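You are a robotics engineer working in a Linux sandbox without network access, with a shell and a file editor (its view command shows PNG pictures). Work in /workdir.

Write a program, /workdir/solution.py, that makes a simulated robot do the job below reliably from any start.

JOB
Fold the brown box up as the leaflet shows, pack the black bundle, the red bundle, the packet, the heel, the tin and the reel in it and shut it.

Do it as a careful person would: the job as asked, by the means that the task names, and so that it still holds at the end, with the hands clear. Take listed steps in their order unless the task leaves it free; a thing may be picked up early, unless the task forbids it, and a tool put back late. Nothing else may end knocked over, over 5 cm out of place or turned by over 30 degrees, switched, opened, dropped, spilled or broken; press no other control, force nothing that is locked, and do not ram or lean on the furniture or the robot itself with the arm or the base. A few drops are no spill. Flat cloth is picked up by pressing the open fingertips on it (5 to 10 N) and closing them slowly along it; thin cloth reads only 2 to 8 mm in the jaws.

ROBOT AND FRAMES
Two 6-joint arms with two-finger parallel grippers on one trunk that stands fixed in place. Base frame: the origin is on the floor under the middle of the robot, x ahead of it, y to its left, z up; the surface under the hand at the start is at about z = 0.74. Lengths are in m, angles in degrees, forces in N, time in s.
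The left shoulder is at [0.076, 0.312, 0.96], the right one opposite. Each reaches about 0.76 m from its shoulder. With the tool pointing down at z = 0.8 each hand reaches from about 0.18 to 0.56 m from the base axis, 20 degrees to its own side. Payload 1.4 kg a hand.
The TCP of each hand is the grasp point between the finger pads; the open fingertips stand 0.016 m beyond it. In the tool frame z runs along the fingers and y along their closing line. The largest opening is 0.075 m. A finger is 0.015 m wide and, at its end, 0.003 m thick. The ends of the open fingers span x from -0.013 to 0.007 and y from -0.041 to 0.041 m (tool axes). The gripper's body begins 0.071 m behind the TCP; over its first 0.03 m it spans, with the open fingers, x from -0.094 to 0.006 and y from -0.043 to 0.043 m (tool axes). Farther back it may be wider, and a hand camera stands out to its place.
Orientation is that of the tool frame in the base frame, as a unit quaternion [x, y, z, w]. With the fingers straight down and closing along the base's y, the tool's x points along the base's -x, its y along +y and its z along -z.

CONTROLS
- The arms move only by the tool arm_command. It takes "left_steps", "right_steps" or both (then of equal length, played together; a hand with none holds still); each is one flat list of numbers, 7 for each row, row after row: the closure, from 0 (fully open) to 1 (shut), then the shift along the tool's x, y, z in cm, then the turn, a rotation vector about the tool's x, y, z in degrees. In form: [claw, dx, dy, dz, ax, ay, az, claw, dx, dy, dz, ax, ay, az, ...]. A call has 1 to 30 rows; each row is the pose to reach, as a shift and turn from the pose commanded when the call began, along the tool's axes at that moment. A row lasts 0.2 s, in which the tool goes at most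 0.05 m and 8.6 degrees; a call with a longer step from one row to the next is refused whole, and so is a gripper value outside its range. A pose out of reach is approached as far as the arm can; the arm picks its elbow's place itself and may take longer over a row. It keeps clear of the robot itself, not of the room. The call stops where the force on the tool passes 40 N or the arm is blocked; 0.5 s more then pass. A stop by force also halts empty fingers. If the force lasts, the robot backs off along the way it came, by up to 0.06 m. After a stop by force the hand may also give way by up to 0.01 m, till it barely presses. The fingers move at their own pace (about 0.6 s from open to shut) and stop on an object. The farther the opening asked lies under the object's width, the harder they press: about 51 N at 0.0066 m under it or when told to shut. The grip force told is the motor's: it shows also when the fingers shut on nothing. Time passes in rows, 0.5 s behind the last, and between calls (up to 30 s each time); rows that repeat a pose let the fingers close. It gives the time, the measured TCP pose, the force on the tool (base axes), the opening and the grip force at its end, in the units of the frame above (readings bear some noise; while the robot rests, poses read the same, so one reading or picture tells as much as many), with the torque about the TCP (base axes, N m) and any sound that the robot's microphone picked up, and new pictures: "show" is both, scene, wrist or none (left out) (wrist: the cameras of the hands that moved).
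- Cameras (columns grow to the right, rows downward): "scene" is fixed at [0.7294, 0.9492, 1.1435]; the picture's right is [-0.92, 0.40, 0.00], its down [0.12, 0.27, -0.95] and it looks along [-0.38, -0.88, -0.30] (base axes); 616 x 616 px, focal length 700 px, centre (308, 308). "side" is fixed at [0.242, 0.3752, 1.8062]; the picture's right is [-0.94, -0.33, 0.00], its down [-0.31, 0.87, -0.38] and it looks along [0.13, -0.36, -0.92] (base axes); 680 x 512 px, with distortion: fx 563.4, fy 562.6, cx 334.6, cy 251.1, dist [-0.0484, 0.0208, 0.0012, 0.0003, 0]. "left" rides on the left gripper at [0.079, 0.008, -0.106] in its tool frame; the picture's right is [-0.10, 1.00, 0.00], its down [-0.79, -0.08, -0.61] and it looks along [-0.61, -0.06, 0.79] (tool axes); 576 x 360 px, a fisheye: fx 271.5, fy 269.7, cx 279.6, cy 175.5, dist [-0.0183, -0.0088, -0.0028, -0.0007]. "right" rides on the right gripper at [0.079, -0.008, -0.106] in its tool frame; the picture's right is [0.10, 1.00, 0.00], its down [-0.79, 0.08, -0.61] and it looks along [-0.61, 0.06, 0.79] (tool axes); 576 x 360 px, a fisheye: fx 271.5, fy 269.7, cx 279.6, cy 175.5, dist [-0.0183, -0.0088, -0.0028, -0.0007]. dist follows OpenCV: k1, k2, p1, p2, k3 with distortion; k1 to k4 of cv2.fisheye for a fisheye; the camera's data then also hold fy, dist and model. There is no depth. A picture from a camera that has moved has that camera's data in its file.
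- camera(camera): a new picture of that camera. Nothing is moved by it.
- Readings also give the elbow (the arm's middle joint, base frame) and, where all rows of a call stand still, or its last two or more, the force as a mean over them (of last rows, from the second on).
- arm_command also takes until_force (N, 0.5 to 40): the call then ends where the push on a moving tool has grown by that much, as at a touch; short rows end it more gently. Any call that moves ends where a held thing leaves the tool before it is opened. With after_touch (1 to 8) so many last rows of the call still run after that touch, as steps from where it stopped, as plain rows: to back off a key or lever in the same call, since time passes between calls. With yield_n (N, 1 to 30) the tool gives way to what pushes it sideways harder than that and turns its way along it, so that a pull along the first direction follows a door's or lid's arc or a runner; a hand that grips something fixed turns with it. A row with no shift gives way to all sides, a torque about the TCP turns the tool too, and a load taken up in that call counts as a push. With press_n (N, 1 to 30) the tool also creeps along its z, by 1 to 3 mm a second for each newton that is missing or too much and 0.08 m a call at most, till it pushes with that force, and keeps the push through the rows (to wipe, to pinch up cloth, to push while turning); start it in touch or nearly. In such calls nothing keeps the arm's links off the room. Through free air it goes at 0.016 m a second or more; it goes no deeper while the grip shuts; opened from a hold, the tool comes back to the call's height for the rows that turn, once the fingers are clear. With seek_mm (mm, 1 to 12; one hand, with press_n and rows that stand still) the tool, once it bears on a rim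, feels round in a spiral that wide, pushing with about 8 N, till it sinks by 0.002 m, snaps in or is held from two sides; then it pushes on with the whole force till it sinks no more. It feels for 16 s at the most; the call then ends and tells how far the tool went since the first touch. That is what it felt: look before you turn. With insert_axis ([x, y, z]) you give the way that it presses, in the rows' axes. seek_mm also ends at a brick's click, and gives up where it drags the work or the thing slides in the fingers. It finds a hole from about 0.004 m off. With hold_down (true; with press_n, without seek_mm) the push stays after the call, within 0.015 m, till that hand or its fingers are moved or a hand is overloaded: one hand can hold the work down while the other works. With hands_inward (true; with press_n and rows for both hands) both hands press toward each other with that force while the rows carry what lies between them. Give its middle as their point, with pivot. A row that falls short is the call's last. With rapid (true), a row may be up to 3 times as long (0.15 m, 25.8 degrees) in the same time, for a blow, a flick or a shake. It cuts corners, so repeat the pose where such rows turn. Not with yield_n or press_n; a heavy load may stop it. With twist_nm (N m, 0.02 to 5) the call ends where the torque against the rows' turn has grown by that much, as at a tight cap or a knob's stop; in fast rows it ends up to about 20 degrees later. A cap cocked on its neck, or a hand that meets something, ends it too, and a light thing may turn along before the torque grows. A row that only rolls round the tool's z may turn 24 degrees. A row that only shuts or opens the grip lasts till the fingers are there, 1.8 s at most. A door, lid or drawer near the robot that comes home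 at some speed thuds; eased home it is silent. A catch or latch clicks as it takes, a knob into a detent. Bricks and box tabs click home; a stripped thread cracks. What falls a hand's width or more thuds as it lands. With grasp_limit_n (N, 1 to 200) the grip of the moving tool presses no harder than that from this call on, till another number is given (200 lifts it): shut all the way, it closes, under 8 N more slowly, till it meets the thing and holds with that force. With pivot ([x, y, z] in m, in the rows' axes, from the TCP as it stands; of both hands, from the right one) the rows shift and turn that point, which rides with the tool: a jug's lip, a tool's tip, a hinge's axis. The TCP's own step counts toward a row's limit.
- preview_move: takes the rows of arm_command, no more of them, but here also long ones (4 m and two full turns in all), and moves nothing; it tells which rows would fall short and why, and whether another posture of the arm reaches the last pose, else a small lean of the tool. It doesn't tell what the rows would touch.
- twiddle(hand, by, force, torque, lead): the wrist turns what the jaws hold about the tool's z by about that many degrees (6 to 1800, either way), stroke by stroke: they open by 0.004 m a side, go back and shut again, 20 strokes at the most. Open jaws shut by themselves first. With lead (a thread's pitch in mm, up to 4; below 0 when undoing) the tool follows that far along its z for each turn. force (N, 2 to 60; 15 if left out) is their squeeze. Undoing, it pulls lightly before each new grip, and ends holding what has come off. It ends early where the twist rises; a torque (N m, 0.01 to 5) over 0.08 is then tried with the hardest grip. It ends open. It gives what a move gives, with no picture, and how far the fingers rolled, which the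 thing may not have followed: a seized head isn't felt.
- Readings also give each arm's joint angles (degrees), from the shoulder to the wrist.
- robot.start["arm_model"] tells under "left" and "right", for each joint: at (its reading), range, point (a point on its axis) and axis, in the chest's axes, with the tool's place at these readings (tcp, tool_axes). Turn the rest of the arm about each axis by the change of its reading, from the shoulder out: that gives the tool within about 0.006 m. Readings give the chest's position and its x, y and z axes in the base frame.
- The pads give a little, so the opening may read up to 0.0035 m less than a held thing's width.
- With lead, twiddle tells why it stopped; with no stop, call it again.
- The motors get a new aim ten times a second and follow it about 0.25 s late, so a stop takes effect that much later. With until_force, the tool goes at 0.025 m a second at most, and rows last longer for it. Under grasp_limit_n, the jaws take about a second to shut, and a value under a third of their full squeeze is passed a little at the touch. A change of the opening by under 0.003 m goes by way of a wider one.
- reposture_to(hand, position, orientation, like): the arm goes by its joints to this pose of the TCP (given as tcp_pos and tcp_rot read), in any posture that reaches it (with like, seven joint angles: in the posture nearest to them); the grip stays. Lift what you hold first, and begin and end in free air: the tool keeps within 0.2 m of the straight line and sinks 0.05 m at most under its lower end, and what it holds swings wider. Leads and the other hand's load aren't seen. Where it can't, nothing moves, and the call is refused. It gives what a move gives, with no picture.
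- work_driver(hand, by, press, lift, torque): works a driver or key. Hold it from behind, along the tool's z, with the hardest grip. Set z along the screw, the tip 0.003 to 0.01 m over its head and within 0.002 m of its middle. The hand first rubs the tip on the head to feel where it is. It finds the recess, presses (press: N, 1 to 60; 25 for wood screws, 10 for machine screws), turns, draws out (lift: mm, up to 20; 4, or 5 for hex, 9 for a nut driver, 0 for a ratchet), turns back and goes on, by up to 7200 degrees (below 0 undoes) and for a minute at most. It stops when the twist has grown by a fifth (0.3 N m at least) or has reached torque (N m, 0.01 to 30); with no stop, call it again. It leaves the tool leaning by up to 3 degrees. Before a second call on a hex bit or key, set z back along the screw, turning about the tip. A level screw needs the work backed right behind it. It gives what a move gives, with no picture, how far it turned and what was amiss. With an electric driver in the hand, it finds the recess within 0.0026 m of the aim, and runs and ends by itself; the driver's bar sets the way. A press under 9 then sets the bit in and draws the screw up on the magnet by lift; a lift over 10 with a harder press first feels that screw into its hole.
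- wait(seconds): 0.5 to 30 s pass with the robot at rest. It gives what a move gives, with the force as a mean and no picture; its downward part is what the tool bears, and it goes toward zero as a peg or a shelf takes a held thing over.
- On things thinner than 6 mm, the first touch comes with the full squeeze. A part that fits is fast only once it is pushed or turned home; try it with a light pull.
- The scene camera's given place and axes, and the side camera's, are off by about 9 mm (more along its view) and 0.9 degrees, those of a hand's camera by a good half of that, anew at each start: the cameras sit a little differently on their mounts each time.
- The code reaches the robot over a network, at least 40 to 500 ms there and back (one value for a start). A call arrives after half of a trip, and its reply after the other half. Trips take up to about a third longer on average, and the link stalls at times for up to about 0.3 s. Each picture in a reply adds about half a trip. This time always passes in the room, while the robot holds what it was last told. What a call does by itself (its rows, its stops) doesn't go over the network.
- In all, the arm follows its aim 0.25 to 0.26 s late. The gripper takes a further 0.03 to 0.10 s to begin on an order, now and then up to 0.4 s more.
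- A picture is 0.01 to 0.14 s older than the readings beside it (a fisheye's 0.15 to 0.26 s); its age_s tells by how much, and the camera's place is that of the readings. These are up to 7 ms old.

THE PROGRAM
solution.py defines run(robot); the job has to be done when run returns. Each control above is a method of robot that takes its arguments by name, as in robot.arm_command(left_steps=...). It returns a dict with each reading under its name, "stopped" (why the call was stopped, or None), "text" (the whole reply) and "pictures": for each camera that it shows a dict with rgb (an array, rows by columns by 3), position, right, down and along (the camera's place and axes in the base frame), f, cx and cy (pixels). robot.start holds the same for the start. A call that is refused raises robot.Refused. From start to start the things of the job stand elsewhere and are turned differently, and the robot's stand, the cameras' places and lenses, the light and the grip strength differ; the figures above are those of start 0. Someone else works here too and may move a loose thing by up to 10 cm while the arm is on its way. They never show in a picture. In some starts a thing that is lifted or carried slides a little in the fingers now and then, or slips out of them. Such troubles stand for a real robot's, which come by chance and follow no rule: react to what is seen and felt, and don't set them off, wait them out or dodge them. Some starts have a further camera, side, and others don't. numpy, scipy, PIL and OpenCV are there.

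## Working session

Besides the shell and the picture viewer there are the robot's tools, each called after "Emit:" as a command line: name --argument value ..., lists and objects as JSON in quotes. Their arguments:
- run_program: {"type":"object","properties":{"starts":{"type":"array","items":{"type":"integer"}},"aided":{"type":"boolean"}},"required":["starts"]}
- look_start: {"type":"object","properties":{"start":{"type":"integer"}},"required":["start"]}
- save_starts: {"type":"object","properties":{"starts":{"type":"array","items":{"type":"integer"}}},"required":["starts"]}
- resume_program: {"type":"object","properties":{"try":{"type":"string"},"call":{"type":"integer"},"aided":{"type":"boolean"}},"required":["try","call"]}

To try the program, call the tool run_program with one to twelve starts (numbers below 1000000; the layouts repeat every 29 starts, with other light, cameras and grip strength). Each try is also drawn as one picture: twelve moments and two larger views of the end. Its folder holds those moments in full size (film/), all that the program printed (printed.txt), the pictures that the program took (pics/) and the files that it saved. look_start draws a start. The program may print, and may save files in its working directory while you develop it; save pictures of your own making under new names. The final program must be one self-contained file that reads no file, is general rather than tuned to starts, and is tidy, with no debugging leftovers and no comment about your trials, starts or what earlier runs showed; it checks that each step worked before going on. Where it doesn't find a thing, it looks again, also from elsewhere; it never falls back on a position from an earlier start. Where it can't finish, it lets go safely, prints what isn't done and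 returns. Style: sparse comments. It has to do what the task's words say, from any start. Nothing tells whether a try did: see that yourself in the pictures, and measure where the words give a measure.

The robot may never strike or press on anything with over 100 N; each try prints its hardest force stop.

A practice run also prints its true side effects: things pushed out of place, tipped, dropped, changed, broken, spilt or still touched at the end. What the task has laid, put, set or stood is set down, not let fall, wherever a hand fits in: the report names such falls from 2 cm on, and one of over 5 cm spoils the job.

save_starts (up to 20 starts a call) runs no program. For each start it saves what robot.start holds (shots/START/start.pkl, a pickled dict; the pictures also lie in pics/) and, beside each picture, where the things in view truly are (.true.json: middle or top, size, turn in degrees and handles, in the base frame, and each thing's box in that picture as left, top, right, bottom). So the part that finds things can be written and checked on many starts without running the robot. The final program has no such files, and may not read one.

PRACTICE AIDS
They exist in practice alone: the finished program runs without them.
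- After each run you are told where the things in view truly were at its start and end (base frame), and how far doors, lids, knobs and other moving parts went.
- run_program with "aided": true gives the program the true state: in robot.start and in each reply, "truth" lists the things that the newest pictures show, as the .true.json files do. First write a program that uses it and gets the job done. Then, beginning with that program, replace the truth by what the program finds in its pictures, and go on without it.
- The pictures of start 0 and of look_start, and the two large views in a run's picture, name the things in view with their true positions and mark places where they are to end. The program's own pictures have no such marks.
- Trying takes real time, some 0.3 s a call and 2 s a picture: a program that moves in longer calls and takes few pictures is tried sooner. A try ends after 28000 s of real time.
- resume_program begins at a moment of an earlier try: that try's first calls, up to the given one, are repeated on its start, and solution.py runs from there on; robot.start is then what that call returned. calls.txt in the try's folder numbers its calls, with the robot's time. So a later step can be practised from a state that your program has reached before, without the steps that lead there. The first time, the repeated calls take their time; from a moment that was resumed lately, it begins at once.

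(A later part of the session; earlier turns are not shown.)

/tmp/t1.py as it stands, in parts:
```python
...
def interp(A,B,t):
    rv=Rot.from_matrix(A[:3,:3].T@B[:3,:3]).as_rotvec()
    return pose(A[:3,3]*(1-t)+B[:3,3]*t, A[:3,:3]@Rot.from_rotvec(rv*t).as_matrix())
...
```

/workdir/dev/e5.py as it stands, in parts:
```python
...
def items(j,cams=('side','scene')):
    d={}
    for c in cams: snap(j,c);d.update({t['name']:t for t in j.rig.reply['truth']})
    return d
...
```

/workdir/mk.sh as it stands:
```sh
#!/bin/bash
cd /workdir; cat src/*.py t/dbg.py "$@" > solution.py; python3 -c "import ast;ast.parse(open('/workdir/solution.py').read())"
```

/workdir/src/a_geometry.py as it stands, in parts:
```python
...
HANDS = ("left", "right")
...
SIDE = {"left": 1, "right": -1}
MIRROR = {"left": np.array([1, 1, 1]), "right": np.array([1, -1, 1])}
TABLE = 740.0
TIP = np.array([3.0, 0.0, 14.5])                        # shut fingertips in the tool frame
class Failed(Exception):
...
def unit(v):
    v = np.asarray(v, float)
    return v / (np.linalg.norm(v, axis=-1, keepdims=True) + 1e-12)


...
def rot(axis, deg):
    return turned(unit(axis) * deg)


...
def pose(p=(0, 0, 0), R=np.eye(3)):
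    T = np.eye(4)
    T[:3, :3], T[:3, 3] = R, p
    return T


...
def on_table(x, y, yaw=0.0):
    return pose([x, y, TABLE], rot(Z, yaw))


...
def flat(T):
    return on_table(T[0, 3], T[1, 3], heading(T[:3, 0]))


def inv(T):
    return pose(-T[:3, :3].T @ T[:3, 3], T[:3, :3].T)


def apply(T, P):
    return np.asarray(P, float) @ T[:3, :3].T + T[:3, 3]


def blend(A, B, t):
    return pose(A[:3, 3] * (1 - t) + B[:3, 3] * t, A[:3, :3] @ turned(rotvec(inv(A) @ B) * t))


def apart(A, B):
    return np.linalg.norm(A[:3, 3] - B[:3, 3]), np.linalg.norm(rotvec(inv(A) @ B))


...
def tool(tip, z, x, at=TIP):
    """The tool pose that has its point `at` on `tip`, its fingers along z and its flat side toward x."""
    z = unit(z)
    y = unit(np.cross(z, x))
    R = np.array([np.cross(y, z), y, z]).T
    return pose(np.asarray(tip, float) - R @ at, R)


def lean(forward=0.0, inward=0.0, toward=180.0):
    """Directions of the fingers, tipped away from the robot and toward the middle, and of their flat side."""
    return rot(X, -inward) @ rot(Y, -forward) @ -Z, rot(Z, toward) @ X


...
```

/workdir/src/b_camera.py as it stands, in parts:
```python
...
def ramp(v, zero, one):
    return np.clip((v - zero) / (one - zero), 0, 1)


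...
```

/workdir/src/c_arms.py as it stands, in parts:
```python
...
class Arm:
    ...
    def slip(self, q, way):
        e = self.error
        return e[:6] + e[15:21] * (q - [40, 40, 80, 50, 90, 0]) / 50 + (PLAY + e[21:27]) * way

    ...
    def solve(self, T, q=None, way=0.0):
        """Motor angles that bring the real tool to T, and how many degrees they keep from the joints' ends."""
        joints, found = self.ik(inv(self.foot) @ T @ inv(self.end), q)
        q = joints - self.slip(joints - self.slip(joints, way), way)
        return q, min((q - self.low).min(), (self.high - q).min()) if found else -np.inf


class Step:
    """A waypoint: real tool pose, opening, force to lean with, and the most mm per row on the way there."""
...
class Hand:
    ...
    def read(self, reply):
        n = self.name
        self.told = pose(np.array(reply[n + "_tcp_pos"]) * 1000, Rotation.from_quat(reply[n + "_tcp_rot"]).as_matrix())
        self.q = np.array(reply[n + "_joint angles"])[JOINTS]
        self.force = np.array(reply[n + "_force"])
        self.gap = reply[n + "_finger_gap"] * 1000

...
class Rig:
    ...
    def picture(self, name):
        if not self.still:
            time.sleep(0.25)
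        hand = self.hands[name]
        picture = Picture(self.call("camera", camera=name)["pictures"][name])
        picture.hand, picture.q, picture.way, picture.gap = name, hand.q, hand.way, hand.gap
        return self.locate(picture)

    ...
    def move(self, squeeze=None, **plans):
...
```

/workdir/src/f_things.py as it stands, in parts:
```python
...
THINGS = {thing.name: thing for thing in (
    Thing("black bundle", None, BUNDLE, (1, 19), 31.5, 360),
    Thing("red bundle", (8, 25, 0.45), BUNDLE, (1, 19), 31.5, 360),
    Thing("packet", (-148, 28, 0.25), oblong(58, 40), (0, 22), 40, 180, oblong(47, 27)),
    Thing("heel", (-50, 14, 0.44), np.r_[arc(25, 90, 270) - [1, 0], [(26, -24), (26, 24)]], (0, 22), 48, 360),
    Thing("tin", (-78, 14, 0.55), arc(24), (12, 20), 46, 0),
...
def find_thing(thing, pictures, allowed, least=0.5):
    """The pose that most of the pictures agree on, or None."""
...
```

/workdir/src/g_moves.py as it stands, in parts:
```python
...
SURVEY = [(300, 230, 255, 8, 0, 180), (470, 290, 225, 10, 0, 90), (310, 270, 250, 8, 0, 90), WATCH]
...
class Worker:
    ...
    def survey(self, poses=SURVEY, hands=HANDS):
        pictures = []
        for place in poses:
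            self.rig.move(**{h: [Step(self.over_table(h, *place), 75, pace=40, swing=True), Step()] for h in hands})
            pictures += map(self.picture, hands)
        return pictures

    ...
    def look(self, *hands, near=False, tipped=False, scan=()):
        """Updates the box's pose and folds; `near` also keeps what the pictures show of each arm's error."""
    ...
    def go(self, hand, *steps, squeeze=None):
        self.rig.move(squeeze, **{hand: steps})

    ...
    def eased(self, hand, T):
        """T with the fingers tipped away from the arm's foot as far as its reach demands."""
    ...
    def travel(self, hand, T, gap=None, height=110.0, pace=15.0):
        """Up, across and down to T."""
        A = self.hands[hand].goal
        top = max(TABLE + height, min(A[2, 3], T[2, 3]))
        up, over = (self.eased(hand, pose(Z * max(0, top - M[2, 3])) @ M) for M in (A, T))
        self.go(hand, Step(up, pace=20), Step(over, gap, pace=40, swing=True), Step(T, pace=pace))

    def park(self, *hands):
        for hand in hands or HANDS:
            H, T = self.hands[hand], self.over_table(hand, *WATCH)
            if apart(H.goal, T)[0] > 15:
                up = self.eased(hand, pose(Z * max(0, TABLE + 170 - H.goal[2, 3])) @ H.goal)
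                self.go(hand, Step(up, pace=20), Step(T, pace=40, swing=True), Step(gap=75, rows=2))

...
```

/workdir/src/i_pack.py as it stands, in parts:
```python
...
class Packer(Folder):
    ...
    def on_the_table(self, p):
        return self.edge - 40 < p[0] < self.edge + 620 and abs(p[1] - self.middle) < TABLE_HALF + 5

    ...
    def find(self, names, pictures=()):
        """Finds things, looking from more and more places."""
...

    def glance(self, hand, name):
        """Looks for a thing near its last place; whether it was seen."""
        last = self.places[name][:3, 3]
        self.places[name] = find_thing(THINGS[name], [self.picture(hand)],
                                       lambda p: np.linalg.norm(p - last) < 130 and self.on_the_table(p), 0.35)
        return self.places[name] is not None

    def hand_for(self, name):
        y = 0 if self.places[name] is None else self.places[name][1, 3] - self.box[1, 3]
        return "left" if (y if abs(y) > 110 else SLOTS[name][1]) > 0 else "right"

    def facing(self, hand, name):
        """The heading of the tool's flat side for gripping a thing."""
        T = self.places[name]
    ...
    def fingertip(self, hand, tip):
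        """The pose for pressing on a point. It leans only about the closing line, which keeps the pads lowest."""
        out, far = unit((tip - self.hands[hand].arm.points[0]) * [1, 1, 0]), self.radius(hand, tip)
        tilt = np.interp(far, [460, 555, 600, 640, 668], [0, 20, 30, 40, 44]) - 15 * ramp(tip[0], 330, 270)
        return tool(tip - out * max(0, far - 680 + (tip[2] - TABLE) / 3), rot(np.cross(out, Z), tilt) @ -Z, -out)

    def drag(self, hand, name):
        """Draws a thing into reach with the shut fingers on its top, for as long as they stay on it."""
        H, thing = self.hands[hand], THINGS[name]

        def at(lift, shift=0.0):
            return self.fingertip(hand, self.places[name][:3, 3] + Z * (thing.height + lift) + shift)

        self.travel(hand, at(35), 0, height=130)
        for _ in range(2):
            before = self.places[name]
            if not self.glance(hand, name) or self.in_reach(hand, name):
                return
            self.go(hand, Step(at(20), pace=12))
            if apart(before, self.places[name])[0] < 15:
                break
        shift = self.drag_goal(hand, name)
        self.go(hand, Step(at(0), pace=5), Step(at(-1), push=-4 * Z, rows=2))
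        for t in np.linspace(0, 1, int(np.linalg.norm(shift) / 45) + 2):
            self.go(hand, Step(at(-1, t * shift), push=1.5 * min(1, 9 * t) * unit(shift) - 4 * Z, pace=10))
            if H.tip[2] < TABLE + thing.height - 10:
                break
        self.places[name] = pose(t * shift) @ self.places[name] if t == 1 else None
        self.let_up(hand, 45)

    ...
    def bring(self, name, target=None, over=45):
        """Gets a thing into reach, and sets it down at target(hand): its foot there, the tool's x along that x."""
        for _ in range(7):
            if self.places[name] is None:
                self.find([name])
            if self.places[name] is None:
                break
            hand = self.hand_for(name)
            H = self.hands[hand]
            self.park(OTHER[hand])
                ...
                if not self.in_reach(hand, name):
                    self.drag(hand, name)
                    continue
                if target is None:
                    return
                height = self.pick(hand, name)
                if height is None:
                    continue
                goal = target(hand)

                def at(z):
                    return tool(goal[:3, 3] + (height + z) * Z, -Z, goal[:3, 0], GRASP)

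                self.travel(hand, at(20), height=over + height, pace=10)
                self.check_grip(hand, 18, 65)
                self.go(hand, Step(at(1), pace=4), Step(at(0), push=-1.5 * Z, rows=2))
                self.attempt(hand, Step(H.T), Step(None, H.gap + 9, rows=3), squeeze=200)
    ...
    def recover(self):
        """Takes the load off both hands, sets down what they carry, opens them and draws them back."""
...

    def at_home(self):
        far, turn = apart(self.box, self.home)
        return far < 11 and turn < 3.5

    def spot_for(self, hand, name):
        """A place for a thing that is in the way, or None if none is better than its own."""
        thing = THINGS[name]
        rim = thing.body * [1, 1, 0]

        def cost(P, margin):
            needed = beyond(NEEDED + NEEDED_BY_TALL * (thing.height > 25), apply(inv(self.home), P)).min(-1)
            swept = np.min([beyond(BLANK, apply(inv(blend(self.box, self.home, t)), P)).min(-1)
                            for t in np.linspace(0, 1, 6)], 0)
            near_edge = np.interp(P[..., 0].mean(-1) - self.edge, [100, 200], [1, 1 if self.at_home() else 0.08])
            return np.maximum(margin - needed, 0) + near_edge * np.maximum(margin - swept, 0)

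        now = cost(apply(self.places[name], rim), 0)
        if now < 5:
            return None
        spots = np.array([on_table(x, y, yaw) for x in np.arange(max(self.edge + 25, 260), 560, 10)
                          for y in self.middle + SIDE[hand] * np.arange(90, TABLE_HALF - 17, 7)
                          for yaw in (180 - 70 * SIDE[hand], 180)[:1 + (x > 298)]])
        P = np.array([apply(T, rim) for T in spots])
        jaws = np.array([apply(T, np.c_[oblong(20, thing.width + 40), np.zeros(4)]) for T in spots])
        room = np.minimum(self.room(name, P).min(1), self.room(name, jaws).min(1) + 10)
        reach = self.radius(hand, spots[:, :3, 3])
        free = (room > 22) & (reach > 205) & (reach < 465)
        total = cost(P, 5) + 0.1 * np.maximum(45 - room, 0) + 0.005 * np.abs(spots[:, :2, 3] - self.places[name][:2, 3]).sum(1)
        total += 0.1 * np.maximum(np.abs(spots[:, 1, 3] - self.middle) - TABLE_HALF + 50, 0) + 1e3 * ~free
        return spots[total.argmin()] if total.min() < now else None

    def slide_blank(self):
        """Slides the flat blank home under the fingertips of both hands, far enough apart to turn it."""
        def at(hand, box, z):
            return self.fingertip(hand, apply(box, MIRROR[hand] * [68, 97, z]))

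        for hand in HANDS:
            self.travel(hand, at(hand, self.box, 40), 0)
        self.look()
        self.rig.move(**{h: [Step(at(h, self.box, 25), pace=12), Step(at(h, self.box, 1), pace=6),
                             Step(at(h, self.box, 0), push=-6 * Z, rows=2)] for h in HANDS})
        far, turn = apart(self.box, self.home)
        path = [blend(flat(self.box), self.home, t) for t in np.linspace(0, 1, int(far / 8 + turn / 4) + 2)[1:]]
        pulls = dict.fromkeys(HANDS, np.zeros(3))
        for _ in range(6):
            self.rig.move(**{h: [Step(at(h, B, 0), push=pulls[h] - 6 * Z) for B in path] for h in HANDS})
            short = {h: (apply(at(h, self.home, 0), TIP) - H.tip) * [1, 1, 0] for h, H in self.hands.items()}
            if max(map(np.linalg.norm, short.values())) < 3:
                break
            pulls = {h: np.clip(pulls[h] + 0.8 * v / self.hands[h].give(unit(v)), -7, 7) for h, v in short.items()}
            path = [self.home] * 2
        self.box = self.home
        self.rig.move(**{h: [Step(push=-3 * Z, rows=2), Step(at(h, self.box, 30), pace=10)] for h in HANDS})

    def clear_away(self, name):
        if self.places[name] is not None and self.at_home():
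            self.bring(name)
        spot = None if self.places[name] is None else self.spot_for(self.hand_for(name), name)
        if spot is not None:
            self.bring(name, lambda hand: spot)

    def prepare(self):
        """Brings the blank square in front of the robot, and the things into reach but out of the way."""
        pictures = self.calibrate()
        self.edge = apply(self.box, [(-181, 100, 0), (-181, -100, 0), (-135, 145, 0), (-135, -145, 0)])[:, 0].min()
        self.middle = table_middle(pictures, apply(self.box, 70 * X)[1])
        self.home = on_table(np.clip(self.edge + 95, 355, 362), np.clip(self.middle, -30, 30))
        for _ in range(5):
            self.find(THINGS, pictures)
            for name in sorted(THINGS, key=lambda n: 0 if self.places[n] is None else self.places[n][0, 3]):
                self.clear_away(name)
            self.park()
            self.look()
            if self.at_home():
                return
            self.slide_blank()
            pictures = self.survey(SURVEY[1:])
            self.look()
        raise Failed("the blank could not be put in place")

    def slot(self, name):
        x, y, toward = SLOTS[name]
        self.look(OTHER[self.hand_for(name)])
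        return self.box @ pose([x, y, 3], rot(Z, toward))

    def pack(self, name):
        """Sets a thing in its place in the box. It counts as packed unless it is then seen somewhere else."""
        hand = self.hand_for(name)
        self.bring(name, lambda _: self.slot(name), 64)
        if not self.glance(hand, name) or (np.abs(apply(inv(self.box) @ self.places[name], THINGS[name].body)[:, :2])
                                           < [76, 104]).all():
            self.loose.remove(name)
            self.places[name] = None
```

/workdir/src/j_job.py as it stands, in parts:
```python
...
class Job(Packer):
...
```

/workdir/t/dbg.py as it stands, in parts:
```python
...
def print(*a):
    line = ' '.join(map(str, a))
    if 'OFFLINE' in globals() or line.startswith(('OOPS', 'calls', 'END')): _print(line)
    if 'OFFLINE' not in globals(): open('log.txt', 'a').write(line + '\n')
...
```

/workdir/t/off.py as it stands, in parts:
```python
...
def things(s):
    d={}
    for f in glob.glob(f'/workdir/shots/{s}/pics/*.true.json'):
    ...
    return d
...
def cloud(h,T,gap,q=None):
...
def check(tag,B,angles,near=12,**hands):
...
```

View /tmp/a.png

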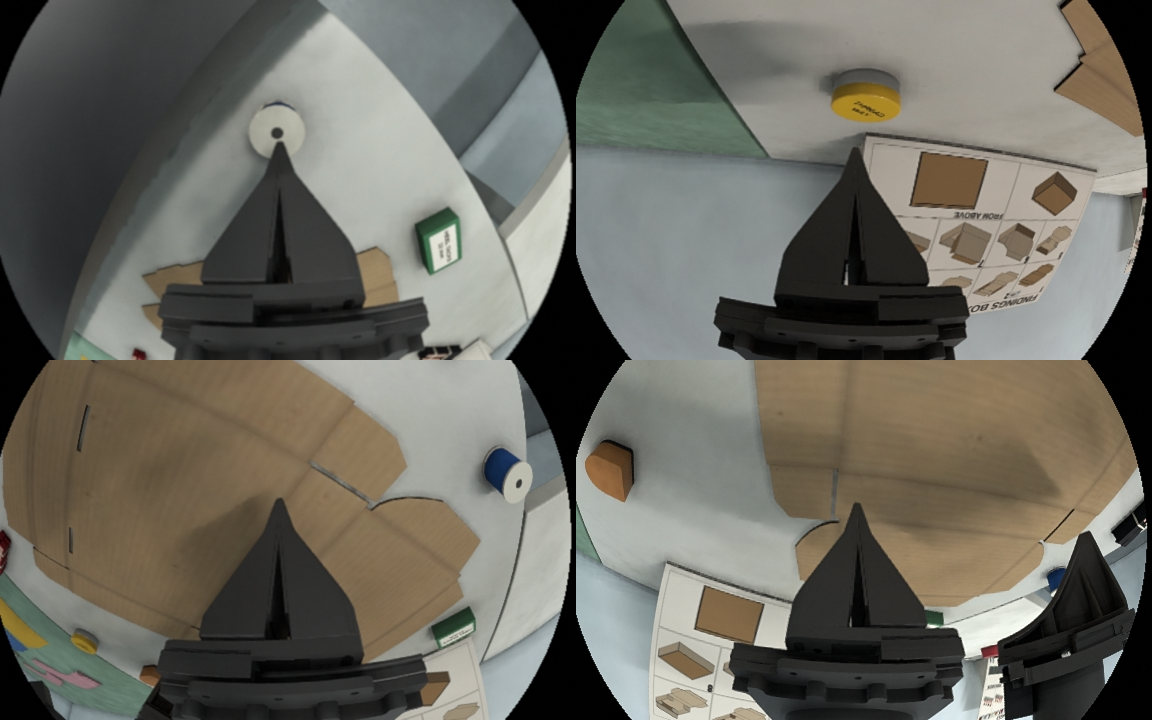

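```bash
cd /workdir && python3 - <<'E'
def sub(path, a, b, n=1):
    s=open(path).read(); assert s.count(a)>=1,(path,a); open(path,'w').write(s.replace(a,b) if n==0 else s.replace(a,b,n))
def cut(path, a, b, new):
    s=open(path).read(); i=s.index(a); j=s.index(b,i) if b else len(s); open(path,'w').write(s[:i]+new+s[j:])
f='src/i_pack.py'
cut(f,'    def glance(','    def hand_for(','''    def glance(self, hand, name):
        """Looks for a thing near its last place, if need be also from a little to the side; whether it was seen."""
        last = self.places[name][:3, 3]
        for aside in (False, True):
            if aside:
                self.go(hand, Step(self.eased(hand, pose([10, 45 * SIDE[hand], 15]) @ self.hands[hand].goal), pace=20))
            self.places[name] = find_thing(THINGS[name], [self.picture(hand)],
                                           lambda p: np.linalg.norm(p - last) < 130 and self.on_the_table(p), 0.35)
            if self.places[name] is not None:
                return True
        return False

''')
cut(f,'        tilt = np.interp(far, [460','    def drag(','''        tilt = np.interp(far, [460, 555, 600, 640, 690], [0, 20, 30, 40, 50]) - 15 * ramp(tip[0], 330, 270)
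        beyond_middle = min(7 * ramp(far, 560, 660), 699 - far - (tip[2] - TABLE - 20) / 3)
        return tool(tip + out * beyond_middle, rot(np.cross(out, Z), tilt) @ -Z, -out)

''')
cut(f,'    def at_home(','    def spot_for(','''    def at_home(self, within=(15, 5)):
        return np.less(apart(self.box, self.home), within).all()

''')
cut(f,'    def slide_blank(','    def clear_away(','''    def slide_blank(self):
        """Slides the flat blank home under the fingertips of both hands, and makes up for what they slip."""
        def at(hand, box, z):
            tip = MIRROR[hand] * apply(box, MIRROR[hand] * [20, 97, z])
            return self.eased(hand, self.at(hand, tip, *lean(0, 10), frame=np.eye(4)))

        for hand in HANDS:
            self.travel(hand, at(hand, self.box, 40), 0)
        self.look()
        fingers, slid = flat(self.box), np.zeros(2)
        self.rig.move(**{h: [Step(at(h, fingers, 25), pace=12), Step(at(h, fingers, 1), pace=6),
                             Step(at(h, fingers, 0), push=-8 * Z, rows=2)] for h in HANDS})
        for _ in range(5):
            goal = self.home @ inv(flat(self.box)) @ fingers
            far, turn = apart(fingers, goal)
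            pulls = {h: 4 * unit(at(h, goal, 0) - at(h, fingers, 0))[:0].sum() for h in HANDS}
''')
cut(f,'    def slide_blank(','    def clear_away(','''    def slide_blank(self):
        """Slides the flat blank home under the fingertips of both hands, and makes up for what they lag or slip."""
        def at(hand, tip):
            return self.eased(hand, self.at(hand, MIRROR[hand] * tip, *lean(0, 10), frame=np.eye(4)))

        def spot(hand, z):
            return apply(self.box, MIRROR[hand] * [20, 97, z])

        for hand in HANDS:
            self.travel(hand, at(hand, spot(hand, 40)), 0)
        self.look()
        self.rig.move(**{h: [Step(at(h, spot(h, 25)), pace=12), Step(at(h, spot(h, 1)), pace=6),
                             Step(at(h, spot(h, 0)), push=-8 * Z, rows=2)] for h in HANDS})
        aims = {h: spot(h, 0) for h in HANDS}
        for _ in range(6):
            first = flat(self.box)
            far, turn = apart(first, self.home)
            path = [blend(first, self.home, t) @ inv(first) for t in np.linspace(0, 1, int(far / 10 + turn / 4) + 2)[1:]]
            self.rig.move(**{h: [Step(at(h, apply(M, aims[h])), push=-8 * Z) for M in path] for h in HANDS})
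            aims = {h: apply(path[-1], aims[h]) for h in HANDS}
            self.box = blend(first, self.home, 0.7)
            self.look()
            if self.at_home((6, 2)) or max(np.linalg.norm(aims[h] - spot(h, 0)) for h in HANDS) > 45:
                break
        self.rig.move(**{h: [Step(at(h, H.tip), push=-3 * Z, rows=3), Step(at(h, H.tip + 30 * Z), pace=10)]
                         for h, H in self.hands.items()})

''')
cut(f,'        for _ in range(5):\n            self.find(THINGS, pictures)','    def slot(','''        for _ in range(6):
            self.find(THINGS, pictures)
            for name in sorted(THINGS, key=lambda n: 0 if self.places[n] is None else self.places[n][0, 3]):
                self.clear_away(name)
            self.park()
            self.look()
            if self.at_home():
                return
            try:
                self.slide_blank()
            except Failed:
                self.recover()
            pictures = self.survey(SURVEY[1:])
            self.look()
        raise Failed("the blank could not be put in place")

''')
sub(f,'''        if self.places[name] is not None and self.at_home():
            self.bring(name)
        spot = None if self.places[name] is None else self.spot_for(self.hand_for(name), name)
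        if spot is not None:
            self.bring(name, lambda hand: spot)
''','''        if self.places[name] is not None and self.at_home():
            self.bring(name)
        spot = None if self.places[name] is None else self.spot_for(self.hand_for(name), name)
        if spot is not None:
            self.bring(name, lambda: spot)
''')
sub(f,"goal = target(hand)","goal = target()")
sub(f,"sets it down at target(hand)","sets it down at target()")
sub(f,"lambda _: self.slot(name)","lambda: self.slot(name)")
E
python3 - <<'E'
exec(open('/workdir/t/off.py').read())
j=Job.__new__(Job);j.hands=HH;j.offset=dict.fromkeys(HANDS,np.eye(4))
for far in (640,670,684,695,710):
    for z in (20,40,55):
        T=j.fingertip('right',np.array([60+far,-300,740+z]));q,room=HH['right'].arm.solve(T);C=cloud('right',T,0)[0]
        print(far,z,apply(T,TIP).round(),q[2].round(),round(room),'cam',(C['cam'][:,2].min()-740).round(),end=' | ')
    print()
for s in (0,2,7,11,13,14,23,12,16,5):
    b=things(s)['brown box'];B=on_table(b['centre'][0]*1000,b['centre'][1]*1000,b['yaw']+90)
    at=lambda h,z:j.eased(h,j.at(h,MIRROR[h]*apply(B,MIRROR[h]*[20,97,z]),*lean(0,10),frame=np.eye(4)))
    check(f'{s} {B[:2,3].round()} {b["yaw"]+90}',B,{},near=35,left=(at('left',40),0),right=(at('right',40),0))
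E
```

```text
Traceback (most recent call last):
  File "<stdin>", line 6, in <module>
TypeError: print() got an unexpected keyword argument 'end'
```

```bash
cd /workdir && cat > /tmp/c1.py <<'E'
exec(open('/workdir/t/off.py').read())
j=Job.__new__(Job);j.hands=HH;j.offset=dict.fromkeys(HANDS,np.eye(4))
for far in (670,684,695,710):
    o=[]
    for z in (20,40,55):
        T=j.fingertip('right',np.array([60+far,-300,740+z]));q,room=HH['right'].arm.solve(T);C=cloud('right',T,0)[0]
        o+=[apply(T,TIP)[0].round()-60,q[2].round(),round(room,0),'cam',(C['cam'][:,2].min()-740).round(),'|']
    print(far,*o)
for s in (0,2,7,11,13,14,23):
    b=things(s)['brown box'];B=on_table(b['centre'][0]*1000,b['centre'][1]*1000,b['yaw']+90)
    at=lambda h,z:j.eased(h,j.at(h,MIRROR[h]*apply(B,MIRROR[h]*[20,97,z]),*lean(0,10),frame=np.eye(4)))
    check(f'{s} {B[:2,3].round()} {b["yaw"]+90}',B,{},near=30,left=(at('left',40),0),right=(at('right',40),0))
E
python3 /tmp/c1.py
```

```text
670 677.0 36.0 18.0 cam 27.0 | 677.0 35.0 17.0 cam 47.0 | 677.0 34.0 16.0 cam 62.0 |
684 691.0 31.0 13.0 cam 19.0 | 691.0 30.0 12.0 cam 39.0 | 687.0 34.0 16.0 cam 54.0 |
695 699.0 24.0 6.0 cam 16.0 | 692.0 35.0 17.0 cam 36.0 | 687.0 39.0 21.0 cam 51.0 |
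710 699.0 24.0 6.0 cam 16.0 | 692.0 35.0 17.0 cam 36.0 | 687.0 39.0 21.0 cam 51.0 |
0 [304.   2.] -3.0 | L room 55 | R room 56 | apart 100
2 [409.  34.] 31.0 | L room 49 | R room 24 | apart 111
7 [410. -48.] -26.0 | L room 25 | R room 48 | apart 119
11 [445. -10.] 0.0 | L room 32 | R room 33 | apart 121
13 [316.  55.] -8.0 | L room 53 | R room 53 | apart 112
14 [372. -50.] 3.0 | L room 45 | R room 47 | apart 115
23 [ 429. -105.] -1.0 | L room 25 | R room 39 | apart 127
```

```bash
cd /workdir && ./mk.sh t/x4.py && python3 t/d3.py "[(355,-30)]" | cut -c1-200
```

```text
355 -30 {'r:shift_box<flap_in': (5, 5), 'r:let_go<slide': (3, 5)}
```

Emit:
run_program --starts '[11,2,23,0,7]' --aided true

```text
start 11: the program ran to its end; ended at 912 s after 443 calls; force stops 0; side effects: none; picture: runs/083_start11/film.png
truly, at the start (base frame, m): brown box middle [0.445, -0.01, 0.741], turned -90.0 degrees; black bundle middle [0.456, 0.185, 0.75], turned -95.0 degrees; brown box inside top [0.446, -0.01, 0.743], turned -90.0 degrees; red bundle middle [0.347, -0.236, 0.75], turned -147.0 degrees; packet middle [0.728, 0.161, 0.751], turned -18.0 degrees; heel middle [0.566, -0.228, 0.751], turned -13.0 degrees; tin middle [0.74, -0.229, 0.75], turned 52.0 degrees; reel middle [0.549, 0.257, 0.755], turned -16.0 degrees; yellow duster middle [0.423, -0.627, 0.74]; brown box right front ear middle [0.339, -0.14, 0.741], turned to -0.0 degrees (shut 90.0, open 0.0); brown box left front ear middle [0.34, 0.122, 0.741], turned to -0.0 degrees (shut 90.0, open 0.0)
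truly, at the end (base frame, m): brown box middle [0.374, -0.02, 0.742], turned -89.0 degrees; black bundle middle [0.445, 0.232, 0.75], turned -167.0 degrees; brown box inside top [0.375, -0.02, 0.743], turned -89.0 degrees; red bundle middle [0.344, -0.283, 0.75], turned -89.0 degrees; packet middle [0.506, 0.185, 0.751], turned -21.0 degrees; heel middle [0.528, -0.233, 0.751], turned -14.0 degrees; tin middle [0.513, -0.299, 0.75], turned 40.0 degrees; reel middle [0.519, 0.258, 0.755], turned -16.0 degrees; brown box right side middle [0.376, -0.13, 0.766], turned to 82.2 degrees (shut 90.0, open 0.0); brown box right front ear middle [0.294, -0.103, 0.771], turned to 80.4 degrees (shut 90.0, open 0.0); brown box left side middle [0.372, 0.088, 0.767], turned to 86.1 degrees (shut 90.0, open 0.0); brown box left front ear middle [0.29, 0.058, 0.769], turned to 76.3 degrees (shut 90.0, open 0.0); brown box right back ear middle [0.447, -0.102, 0.77], turned to 97.4 degrees (shut 90.0, open 0.0); brown box left back ear middle [0.445, 0.062, 0.768], turned to 96.5 degrees (shut 90.0, open 0.0); brown box inner wall middle [0.242, -0.022, 0.77], turned to 45.7 degrees (shut 90.0, open 0.0); brown box front wall middle [0.27, -0.022, 0.742], turned to -1.4 degrees (shut 90.0, open 0.0)
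truly, parts that move: brown box right front ear turns from 90 (shut) to 0 (open) degrees: -0 at the start, -6.3 to 151.9 on the way, 80.4 at the end; brown box left front ear turns from 90 (shut) to 0 (open) degrees: -0 at the start, -23.3 to 144.5 on the way, 76.3 at the end; brown box right side turns from 90 (shut) to 0 (open) degrees: 0 at the start, 0 to 137.6 on the way, 82.2 at the end; brown box left side turns from 90 (shut) to 0 (open) degrees: 0 at the start, 0 to 144.5 on the way, 86.1 at the end; brown box wall top turns from 90 (shut) to 0 (open) degrees: -0 at the start, -0 to 98.5 on the way, 48.8 at the end; brown box inner wall turns from 90 (shut) to 0 (open) degrees: -0 at the start, -0 to 99.2 on the way, 45.7 at the end; brown box front wall turns from 90 (shut) to 0 (open) degrees: -0 at the start, -24.1 to 90.8 on the way, -1.4 at the end; brown box right back ear turns from 90 (shut) to 0 (open) degrees: 0 at the start, -6.3 to 168.2 on the way, 97.4 at the end
OOPS Failed('the front wall is not locked') ['stages:2081', 'fold:1903', 'ensure:1858']
calls 443 pics 126 real 759 cpu 94 start 03:16:30

start 2: the program ran to its end; ended at 428 s after 231 calls; force stops 0; side effects: none; picture: runs/083_start2/film.png
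truly, at the start (base frame, m): brown box middle [0.409, 0.034, 0.741], turned -59.0 degrees; black bundle middle [0.325, 0.266, 0.75], turned -65.0 degrees; brown box inside top [0.41, 0.035, 0.743], turned -59.0 degrees; red bundle middle [0.308, -0.223, 0.75], turned -178.0 degrees; packet middle [0.697, 0.256, 0.751], turned -81.0 degrees; heel middle [0.626, -0.196, 0.751], turned 1.0 degrees; tin middle [0.503, -0.239, 0.75], turned -160.0 degrees; reel middle [0.445, 0.285, 0.755], turned 174.0 degrees; brown box left back ear middle [0.431, 0.2, 0.741], turned to 0.0 degrees (shut 90.0, open 0.0); brown box left side middle [0.342, 0.147, 0.741], turned to 0.0 degrees (shut 90.0, open 0.0); brown box left lid wing middle [0.524, 0.243, 0.741], turned to 0.0 degrees (shut 90.0, open 0.0); brown box left front ear middle [0.252, 0.094, 0.741], turned to -0.0 degrees (shut 90.0, open 0.0); brown box back wall middle [0.498, 0.087, 0.741], turned to -0.0 degrees (shut 90.0, open 0.0); yellow duster middle [0.373, -0.576, 0.74]; brown box lid middle [0.583, 0.137, 0.741], turned to 0.0 degrees (shut 90.0, open 0.0); brown box front wall middle [0.32, -0.018, 0.741], turned to -0.0 degrees (shut 90.0, open 0.0)
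truly, at the end (base frame, m): brown box middle [0.374, 0.028, 0.741], turned -75.0 degrees; black bundle middle [0.333, 0.29, 0.75], turned -92.0 degrees; brown box inside top [0.376, 0.029, 0.743], turned -75.0 degrees; red bundle middle [0.308, -0.223, 0.75], turned -178.0 degrees; packet middle [0.697, 0.256, 0.751], turned -81.0 degrees; heel middle [0.626, -0.196, 0.751], turned 1.0 degrees; tin middle [0.503, -0.239, 0.75], turned -160.0 degrees; reel middle [0.479, 0.303, 0.755], turned 122.0 degrees; brown box left side middle [0.34, 0.155, 0.742], turned to 0.1 degrees (shut 90.0, open 0.0); brown box left back ear middle [0.44, 0.182, 0.742], turned to 0.1 degrees (shut 90.0, open 0.0); brown box right front ear middle [0.307, -0.126, 0.742], turned to 0.0 degrees (shut 90.0, open 0.0); brown box left front ear middle [0.239, 0.127, 0.742], turned to 0.0 degrees (shut 90.0, open 0.0); brown box right side middle [0.409, -0.098, 0.742], turned to 0.1 degrees (shut 90.0, open 0.0); brown box left lid wing middle [0.541, 0.198, 0.742], turned to 0.0 degrees (shut 90.0, open 0.0); brown box back wall middle [0.475, 0.055, 0.742], turned to 0.0 degrees (shut 90.0, open 0.0); brown box front wall middle [0.274, 0.001, 0.742], turned to 0.0 degrees (shut 90.0, open 0.0)
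truly, parts that move: brown box left back ear turns from 90 (shut) to 0 (open) degrees: 0 at the start, 0 to 0.1 on the way, 0.1 at the end; brown box left side turns from 90 (shut) to 0 (open) degrees: 0 at the start, 0 to 0.1 on the way, 0.1 at the end; brown box left lid wing turns from 90 (shut) to 0 (open) degrees: 0 at the start, 0 to 0 on the way, 0 at the end; brown box left front ear turns from 90 (shut) to 0 (open) degrees: -0 at the start, -0 to -0 on the way, 0 at the end; brown box back wall turns from 90 (shut) to 0 (open) degrees: -0 at the start, -0 to 0.1 on the way, 0 at the end; brown box lid turns from 90 (shut) to 0 (open) degrees: 0 at the start, -0.1 to 0 on the way, -0.1 at the end; brown box front wall turns from 90 (shut) to 0 (open) degrees: -0 at the start, -0 to -0 on the way, 0 at the end; brown box right front ear turns from 90 (shut) to 0 (open) degrees: -0 at the start, -0 to -0 on the way, 0 at the end
OOPS Failed('the blank could not be put in place') ['stages:2080', 'prepare:1737']
calls 231 pics 128 real 419 cpu 79 start 03:16:27

start 23: the program ran to its end; ended at 895 s after 408 calls; force stops 3, the hardest at 40 N; side effects: fb box back is still touched; picture: runs/083_start23/film.png
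truly, at the start (base frame, m): brown box middle [0.429, -0.105, 0.741], turned -91.0 degrees; black bundle middle [0.298, 0.128, 0.75], turned 73.0 degrees; brown box inside top [0.431, -0.105, 0.743], turned -91.0 degrees; red bundle middle [0.415, -0.344, 0.75], turned -152.0 degrees; packet middle [0.61, 0.076, 0.751], turned -44.0 degrees; heel middle [0.277, -0.389, 0.751], turned -169.0 degrees; tin middle [0.661, -0.352, 0.75], turned 41.0 degrees; reel middle [0.472, 0.095, 0.755], turned 97.0 degrees; brown box right front ear middle [0.322, -0.233, 0.741], turned to -0.0 degrees (shut 90.0, open 0.0); brown box right side middle [0.427, -0.236, 0.741], turned to 0.0 degrees (shut 90.0, open 0.0); brown box right back ear middle [0.53, -0.238, 0.741], turned to 0.0 degrees (shut 90.0, open 0.0); brown box front wall middle [0.326, -0.103, 0.741], turned to -0.0 degrees (shut 90.0, open 0.0); brown box wall top middle [0.298, -0.102, 0.741], turned to -0.0 degrees (shut 90.0, open 0.0); brown box inner wall middle [0.27, -0.101, 0.741], turned to -0.0 degrees (shut 90.0, open 0.0); brown box back wall middle [0.533, -0.107, 0.741], turned to -0.0 degrees (shut 90.0, open 0.0); brown box right lid wing middle [0.632, -0.23, 0.741], turned to 0.0 degrees (shut 90.0, open 0.0)
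truly, at the end (base frame, m): brown box middle [0.362, -0.029, 0.741], turned -91.0 degrees; black bundle middle [0.297, 0.185, 0.75], turned 20.0 degrees; brown box inside top [0.363, -0.029, 0.743], turned -91.0 degrees; red bundle middle [0.415, -0.344, 0.75], turned -152.0 degrees; packet middle [0.49, 0.167, 0.751], turned -70.0 degrees; heel middle [0.277, -0.389, 0.751], turned -169.0 degrees; tin middle [0.509, -0.34, 0.75], turned 41.0 degrees; reel middle [0.451, 0.165, 0.755], turned 155.0 degrees; brown box right back ear middle [0.431, -0.113, 0.769], turned to 100.1 degrees (shut 90.0, open 0.0); brown box back wall middle [0.465, -0.031, 0.741], turned to 0.0 degrees (shut 90.0, open 0.0); brown box left front ear middle [0.261, 0.071, 0.767], turned to 23.1 degrees (shut 90.0, open 0.0); brown box lid middle [0.564, -0.033, 0.741], turned to 0.0 degrees (shut 90.0, open 0.0); brown box right lid wing middle [0.564, -0.154, 0.742], turned to 0.4 degrees (shut 90.0, open 0.0); brown box right side middle [0.359, -0.138, 0.766], turned to 82.3 degrees (shut 90.0, open 0.0); brown box left side middle [0.364, 0.08, 0.766], turned to 85.2 degrees (shut 90.0, open 0.0); brown box wall top middle [0.23, -0.026, 0.742], turned to 1.2 degrees (shut 90.0, open 0.0)
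truly, parts that move: brown box right front ear turns from 90 (shut) to 0 (open) degrees: -0 at the start, -6.5 to 149.2 on the way, 88.8 at the end; brown box right side turns from 90 (shut) to 0 (open) degrees: 0 at the start, 0 to 137.7 on the way, 82.3 at the end; brown box right back ear turns from 90 (shut) to 0 (open) degrees: 0 at the start, -6.5 to 168.2 on the way, 100.1 at the end; brown box front wall turns from 90 (shut) to 0 (open) degrees: -0 at the start, -11.4 to 0.1 on the way, 0.1 at the end; brown box wall top turns from 90 (shut) to 0 (open) degrees: -0 at the start, -0 to 6.7 on the way, 1.2 at the end; brown box inner wall turns from 90 (shut) to 0 (open) degrees: -0 at the start, -0 to 2 on the way, 1.2 at the end; brown box back wall turns from 90 (shut) to 0 (open) degrees: -0 at the start, -0.8 to 2.7 on the way, 0 at the end; brown box right lid wing turns from 90 (shut) to 0 (open) degrees: 0 at the start, 0 to 0.4 on the way, 0.4 at the end
OOPS RuntimeError('too many') ['stages:2081', 'fold:1902', 'fold_ears:1888', 'ensure:1853', '_rec2:2073']
calls 408 pics 119 real 681 cpu 85 start 03:16:48

start 0: the program ran to its end; ended at 551 s after 264 calls; force stops 1, the hardest at 40 N; side effects: none; picture: runs/083_start0/film.png
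truly, at the start (base frame, m): brown box middle [0.304, 0.002, 0.741], turned -93.0 degrees; black bundle middle [0.366, 0.256, 0.75], turned 17.0 degrees; brown box inside top [0.306, 0.002, 0.743], turned -93.0 degrees; red bundle middle [0.257, -0.262, 0.75], turned -96.0 degrees; packet middle [0.507, 0.242, 0.751], turned 58.0 degrees; heel middle [0.569, -0.205, 0.751], turned -49.0 degrees; tin middle [0.361, -0.246, 0.75], turned -85.0 degrees; reel middle [0.651, 0.275, 0.755], turned 37.0 degrees; brown box right side middle [0.298, -0.129, 0.741], turned to 0.0 degrees (shut 90.0, open 0.0); brown box right front ear middle [0.193, -0.124, 0.741], turned to -0.0 degrees (shut 90.0, open 0.0); brown box right back ear middle [0.401, -0.134, 0.741], turned to 0.0 degrees (shut 90.0, open 0.0); brown box front wall middle [0.201, 0.007, 0.741], turned to -0.0 degrees (shut 90.0, open 0.0); brown box back wall middle [0.408, -0.003, 0.741], turned to -0.0 degrees (shut 90.0, open 0.0); brown box wall top middle [0.173, 0.008, 0.741], turned to -0.0 degrees (shut 90.0, open 0.0); brown box right lid wing middle [0.504, -0.129, 0.741], turned to 0.0 degrees (shut 90.0, open 0.0); brown box inner wall middle [0.145, 0.009, 0.741], turned to -0.0 degrees (shut 90.0, open 0.0)
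truly, at the end (base frame, m): brown box middle [0.346, 0.025, 0.742], turned -92.0 degrees; black bundle middle [0.37, 0.287, 0.75], turned 91.0 degrees; brown box inside top [0.348, 0.025, 0.743], turned -92.0 degrees; red bundle middle [0.317, -0.261, 0.75], turned -98.0 degrees; packet middle [0.507, 0.242, 0.751], turned 58.0 degrees; heel middle [0.517, -0.214, 0.751], turned -49.0 degrees; tin middle [0.395, -0.242, 0.75], turned -73.0 degrees; reel middle [0.519, 0.301, 0.755], turned 37.0 degrees; brown box left side middle [0.35, 0.133, 0.766], turned to 84.8 degrees (shut 90.0, open 0.0); brown box left front ear middle [0.247, 0.144, 0.765], turned to -12.8 degrees (shut 90.0, open 0.0); brown box right side middle [0.341, -0.086, 0.766], turned to 79.8 degrees (shut 90.0, open 0.0); brown box left back ear middle [0.453, 0.135, 0.765], turned to -12.8 degrees (shut 90.0, open 0.0); brown box right front ear middle [0.236, -0.082, 0.766], turned to -1.3 degrees (shut 90.0, open 0.0); brown box right back ear middle [0.444, -0.091, 0.765], turned to -1.3 degrees (shut 90.0, open 0.0); brown box front wall middle [0.242, 0.029, 0.742], turned to 0.1 degrees (shut 90.0, open 0.0); brown box wall top middle [0.214, 0.03, 0.742], turned to -0.0 degrees (shut 90.0, open 0.0)
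truly, parts that move: brown box right side turns from 90 (shut) to 0 (open) degrees: 0 at the start, 0 to 135.1 on the way, 79.8 at the end; brown box right front ear turns from 90 (shut) to 0 (open) degrees: -0 at the start, -1.7 to -0 on the way, -1.3 at the end; brown box right back ear turns from 90 (shut) to 0 (open) degrees: 0 at the start, -1.7 to 3.6 on the way, -1.3 at the end; brown box front wall turns from 90 (shut) to 0 (open) degrees: -0 at the start, -0 to 0.2 on the way, 0.1 at the end; brown box back wall turns from 90 (shut) to 0 (open) degrees: -0 at the start, -0 to 0.1 on the way, -0 at the end; brown box wall top turns from 90 (shut) to 0 (open) degrees: -0 at the start, -0 to -0 on the way, -0 at the end; brown box right lid wing turns from 90 (shut) to 0 (open) degrees: 0 at the start, 0 to 0.2 on the way, 0.2 at the end; brown box inner wall turns from 90 (shut) to 0 (open) degrees: -0 at the start, -0 to -0 on the way, -0 at the end
OOPS Failed('the right ears are not in') ['stages:2081', 'fold:1902', 'fold_ears:1888', 'ensure:1858']
calls 264 pics 86 real 459 cpu 65 start 03:16:29

start 7: the program ran to its end; ended at 188 s after 128 calls; force stops 0; side effects: fb spool on the floor; picture: runs/083_start7/film.png
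truly, at the start (base frame, m): brown box middle [0.41, -0.048, 0.741], turned -116.0 degrees; black bundle middle [0.661, 0.072, 0.75], turned -74.0 degrees; brown box inside top [0.412, -0.049, 0.743], turned -116.0 degrees; red bundle middle [0.295, -0.308, 0.75], turned -157.0 degrees; packet middle [0.394, 0.188, 0.751], turned -21.0 degrees; heel middle [0.389, -0.306, 0.751], turned -108.0 degrees; tin middle [0.665, -0.325, 0.75], turned 37.0 degrees; reel middle [0.206, 0.162, 0.755], turned -60.0 degrees; brown box inner wall middle [0.267, 0.02, 0.741], turned to -0.0 degrees (shut 90.0, open 0.0); brown box right side middle [0.353, -0.167, 0.741], turned to 0.0 degrees (shut 90.0, open 0.0); brown box wall top middle [0.291, 0.008, 0.741], turned to -0.0 degrees (shut 90.0, open 0.0); brown box front wall middle [0.316, -0.004, 0.741], turned to -0.0 degrees (shut 90.0, open 0.0); brown box right back ear middle [0.447, -0.211, 0.741], turned to 0.0 degrees (shut 90.0, open 0.0); brown box right front ear middle [0.259, -0.121, 0.741], turned to -0.0 degrees (shut 90.0, open 0.0); brown box left front ear middle [0.372, 0.115, 0.741], turned to -0.0 degrees (shut 90.0, open 0.0); brown box left side middle [0.467, 0.07, 0.741], turned to 0.0 degrees (shut 90.0, open 0.0)
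truly, at the end (base frame, m): brown box middle [0.41, -0.048, 0.741], turned -116.0 degrees; black bundle middle [0.661, 0.072, 0.75], turned -74.0 degrees; brown box inside top [0.412, -0.049, 0.743], turned -116.0 degrees; red bundle middle [0.295, -0.308, 0.75], turned -157.0 degrees; packet middle [0.394, 0.188, 0.751], turned -21.0 degrees; heel middle [0.389, -0.306, 0.751], turned -108.0 degrees; tin middle [0.665, -0.325, 0.75], turned 37.0 degrees; reel middle [-0.349, 0.977, 0.018], turned 169.0 degrees; brown box left front ear middle [0.372, 0.115, 0.741], turned to -0.0 degrees (shut 90.0, open 0.0); brown box left side middle [0.467, 0.07, 0.741], turned to 0.0 degrees (shut 90.0, open 0.0); brown box back wall middle [0.504, -0.093, 0.741], turned to -0.0 degrees (shut 90.0, open 0.0); brown box right side middle [0.353, -0.167, 0.741], turned to 0.0 degrees (shut 90.0, open 0.0); brown box right back ear middle [0.447, -0.211, 0.741], turned to 0.0 degrees (shut 90.0, open 0.0); brown box lid middle [0.592, -0.136, 0.741], turned to 0.0 degrees (shut 90.0, open 0.0); brown box front wall middle [0.316, -0.004, 0.741], turned to -0.0 degrees (shut 90.0, open 0.0); brown box right lid wing middle [0.543, -0.246, 0.741], turned to 0.0 degrees (shut 90.0, open 0.0)
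truly, parts that move: brown box inner wall turns from 90 (shut) to 0 (open) degrees: -0 at the start, -0 to -0 on the way, -0 at the end; brown box right side turns from 90 (shut) to 0 (open) degrees: 0 at the start, 0 to 0 on the way, 0 at the end; brown box wall top turns from 90 (shut) to 0 (open) degrees: -0 at the start, -0 to -0 on the way, -0 at the end; brown box front wall turns from 90 (shut) to 0 (open) degrees: -0 at the start, -0 to -0 on the way, -0 at the end; brown box right back ear turns from 90 (shut) to 0 (open) degrees: 0 at the start, 0 to 0 on the way, 0 at the end; brown box right front ear turns from 90 (shut) to 0 (open) degrees: -0 at the start, -0 to -0 on the way, -0 at the end; brown box left front ear turns from 90 (shut) to 0 (open) degrees: -0 at the start, -0 to -0 on the way, -0 at the end; brown box left side turns from 90 (shut) to 0 (open) degrees: 0 at the start, 0 to 0 on the way, 0 at the end
OOPS Failed('the left arm cannot reach [459. 110. 994.]') ['bring:1608', 'find:1487', 'survey:961', 'move:452', 'plan:442', 'rows:389']
calls 128 pics 61 real 197 cpu 32 start 03:16:30
```

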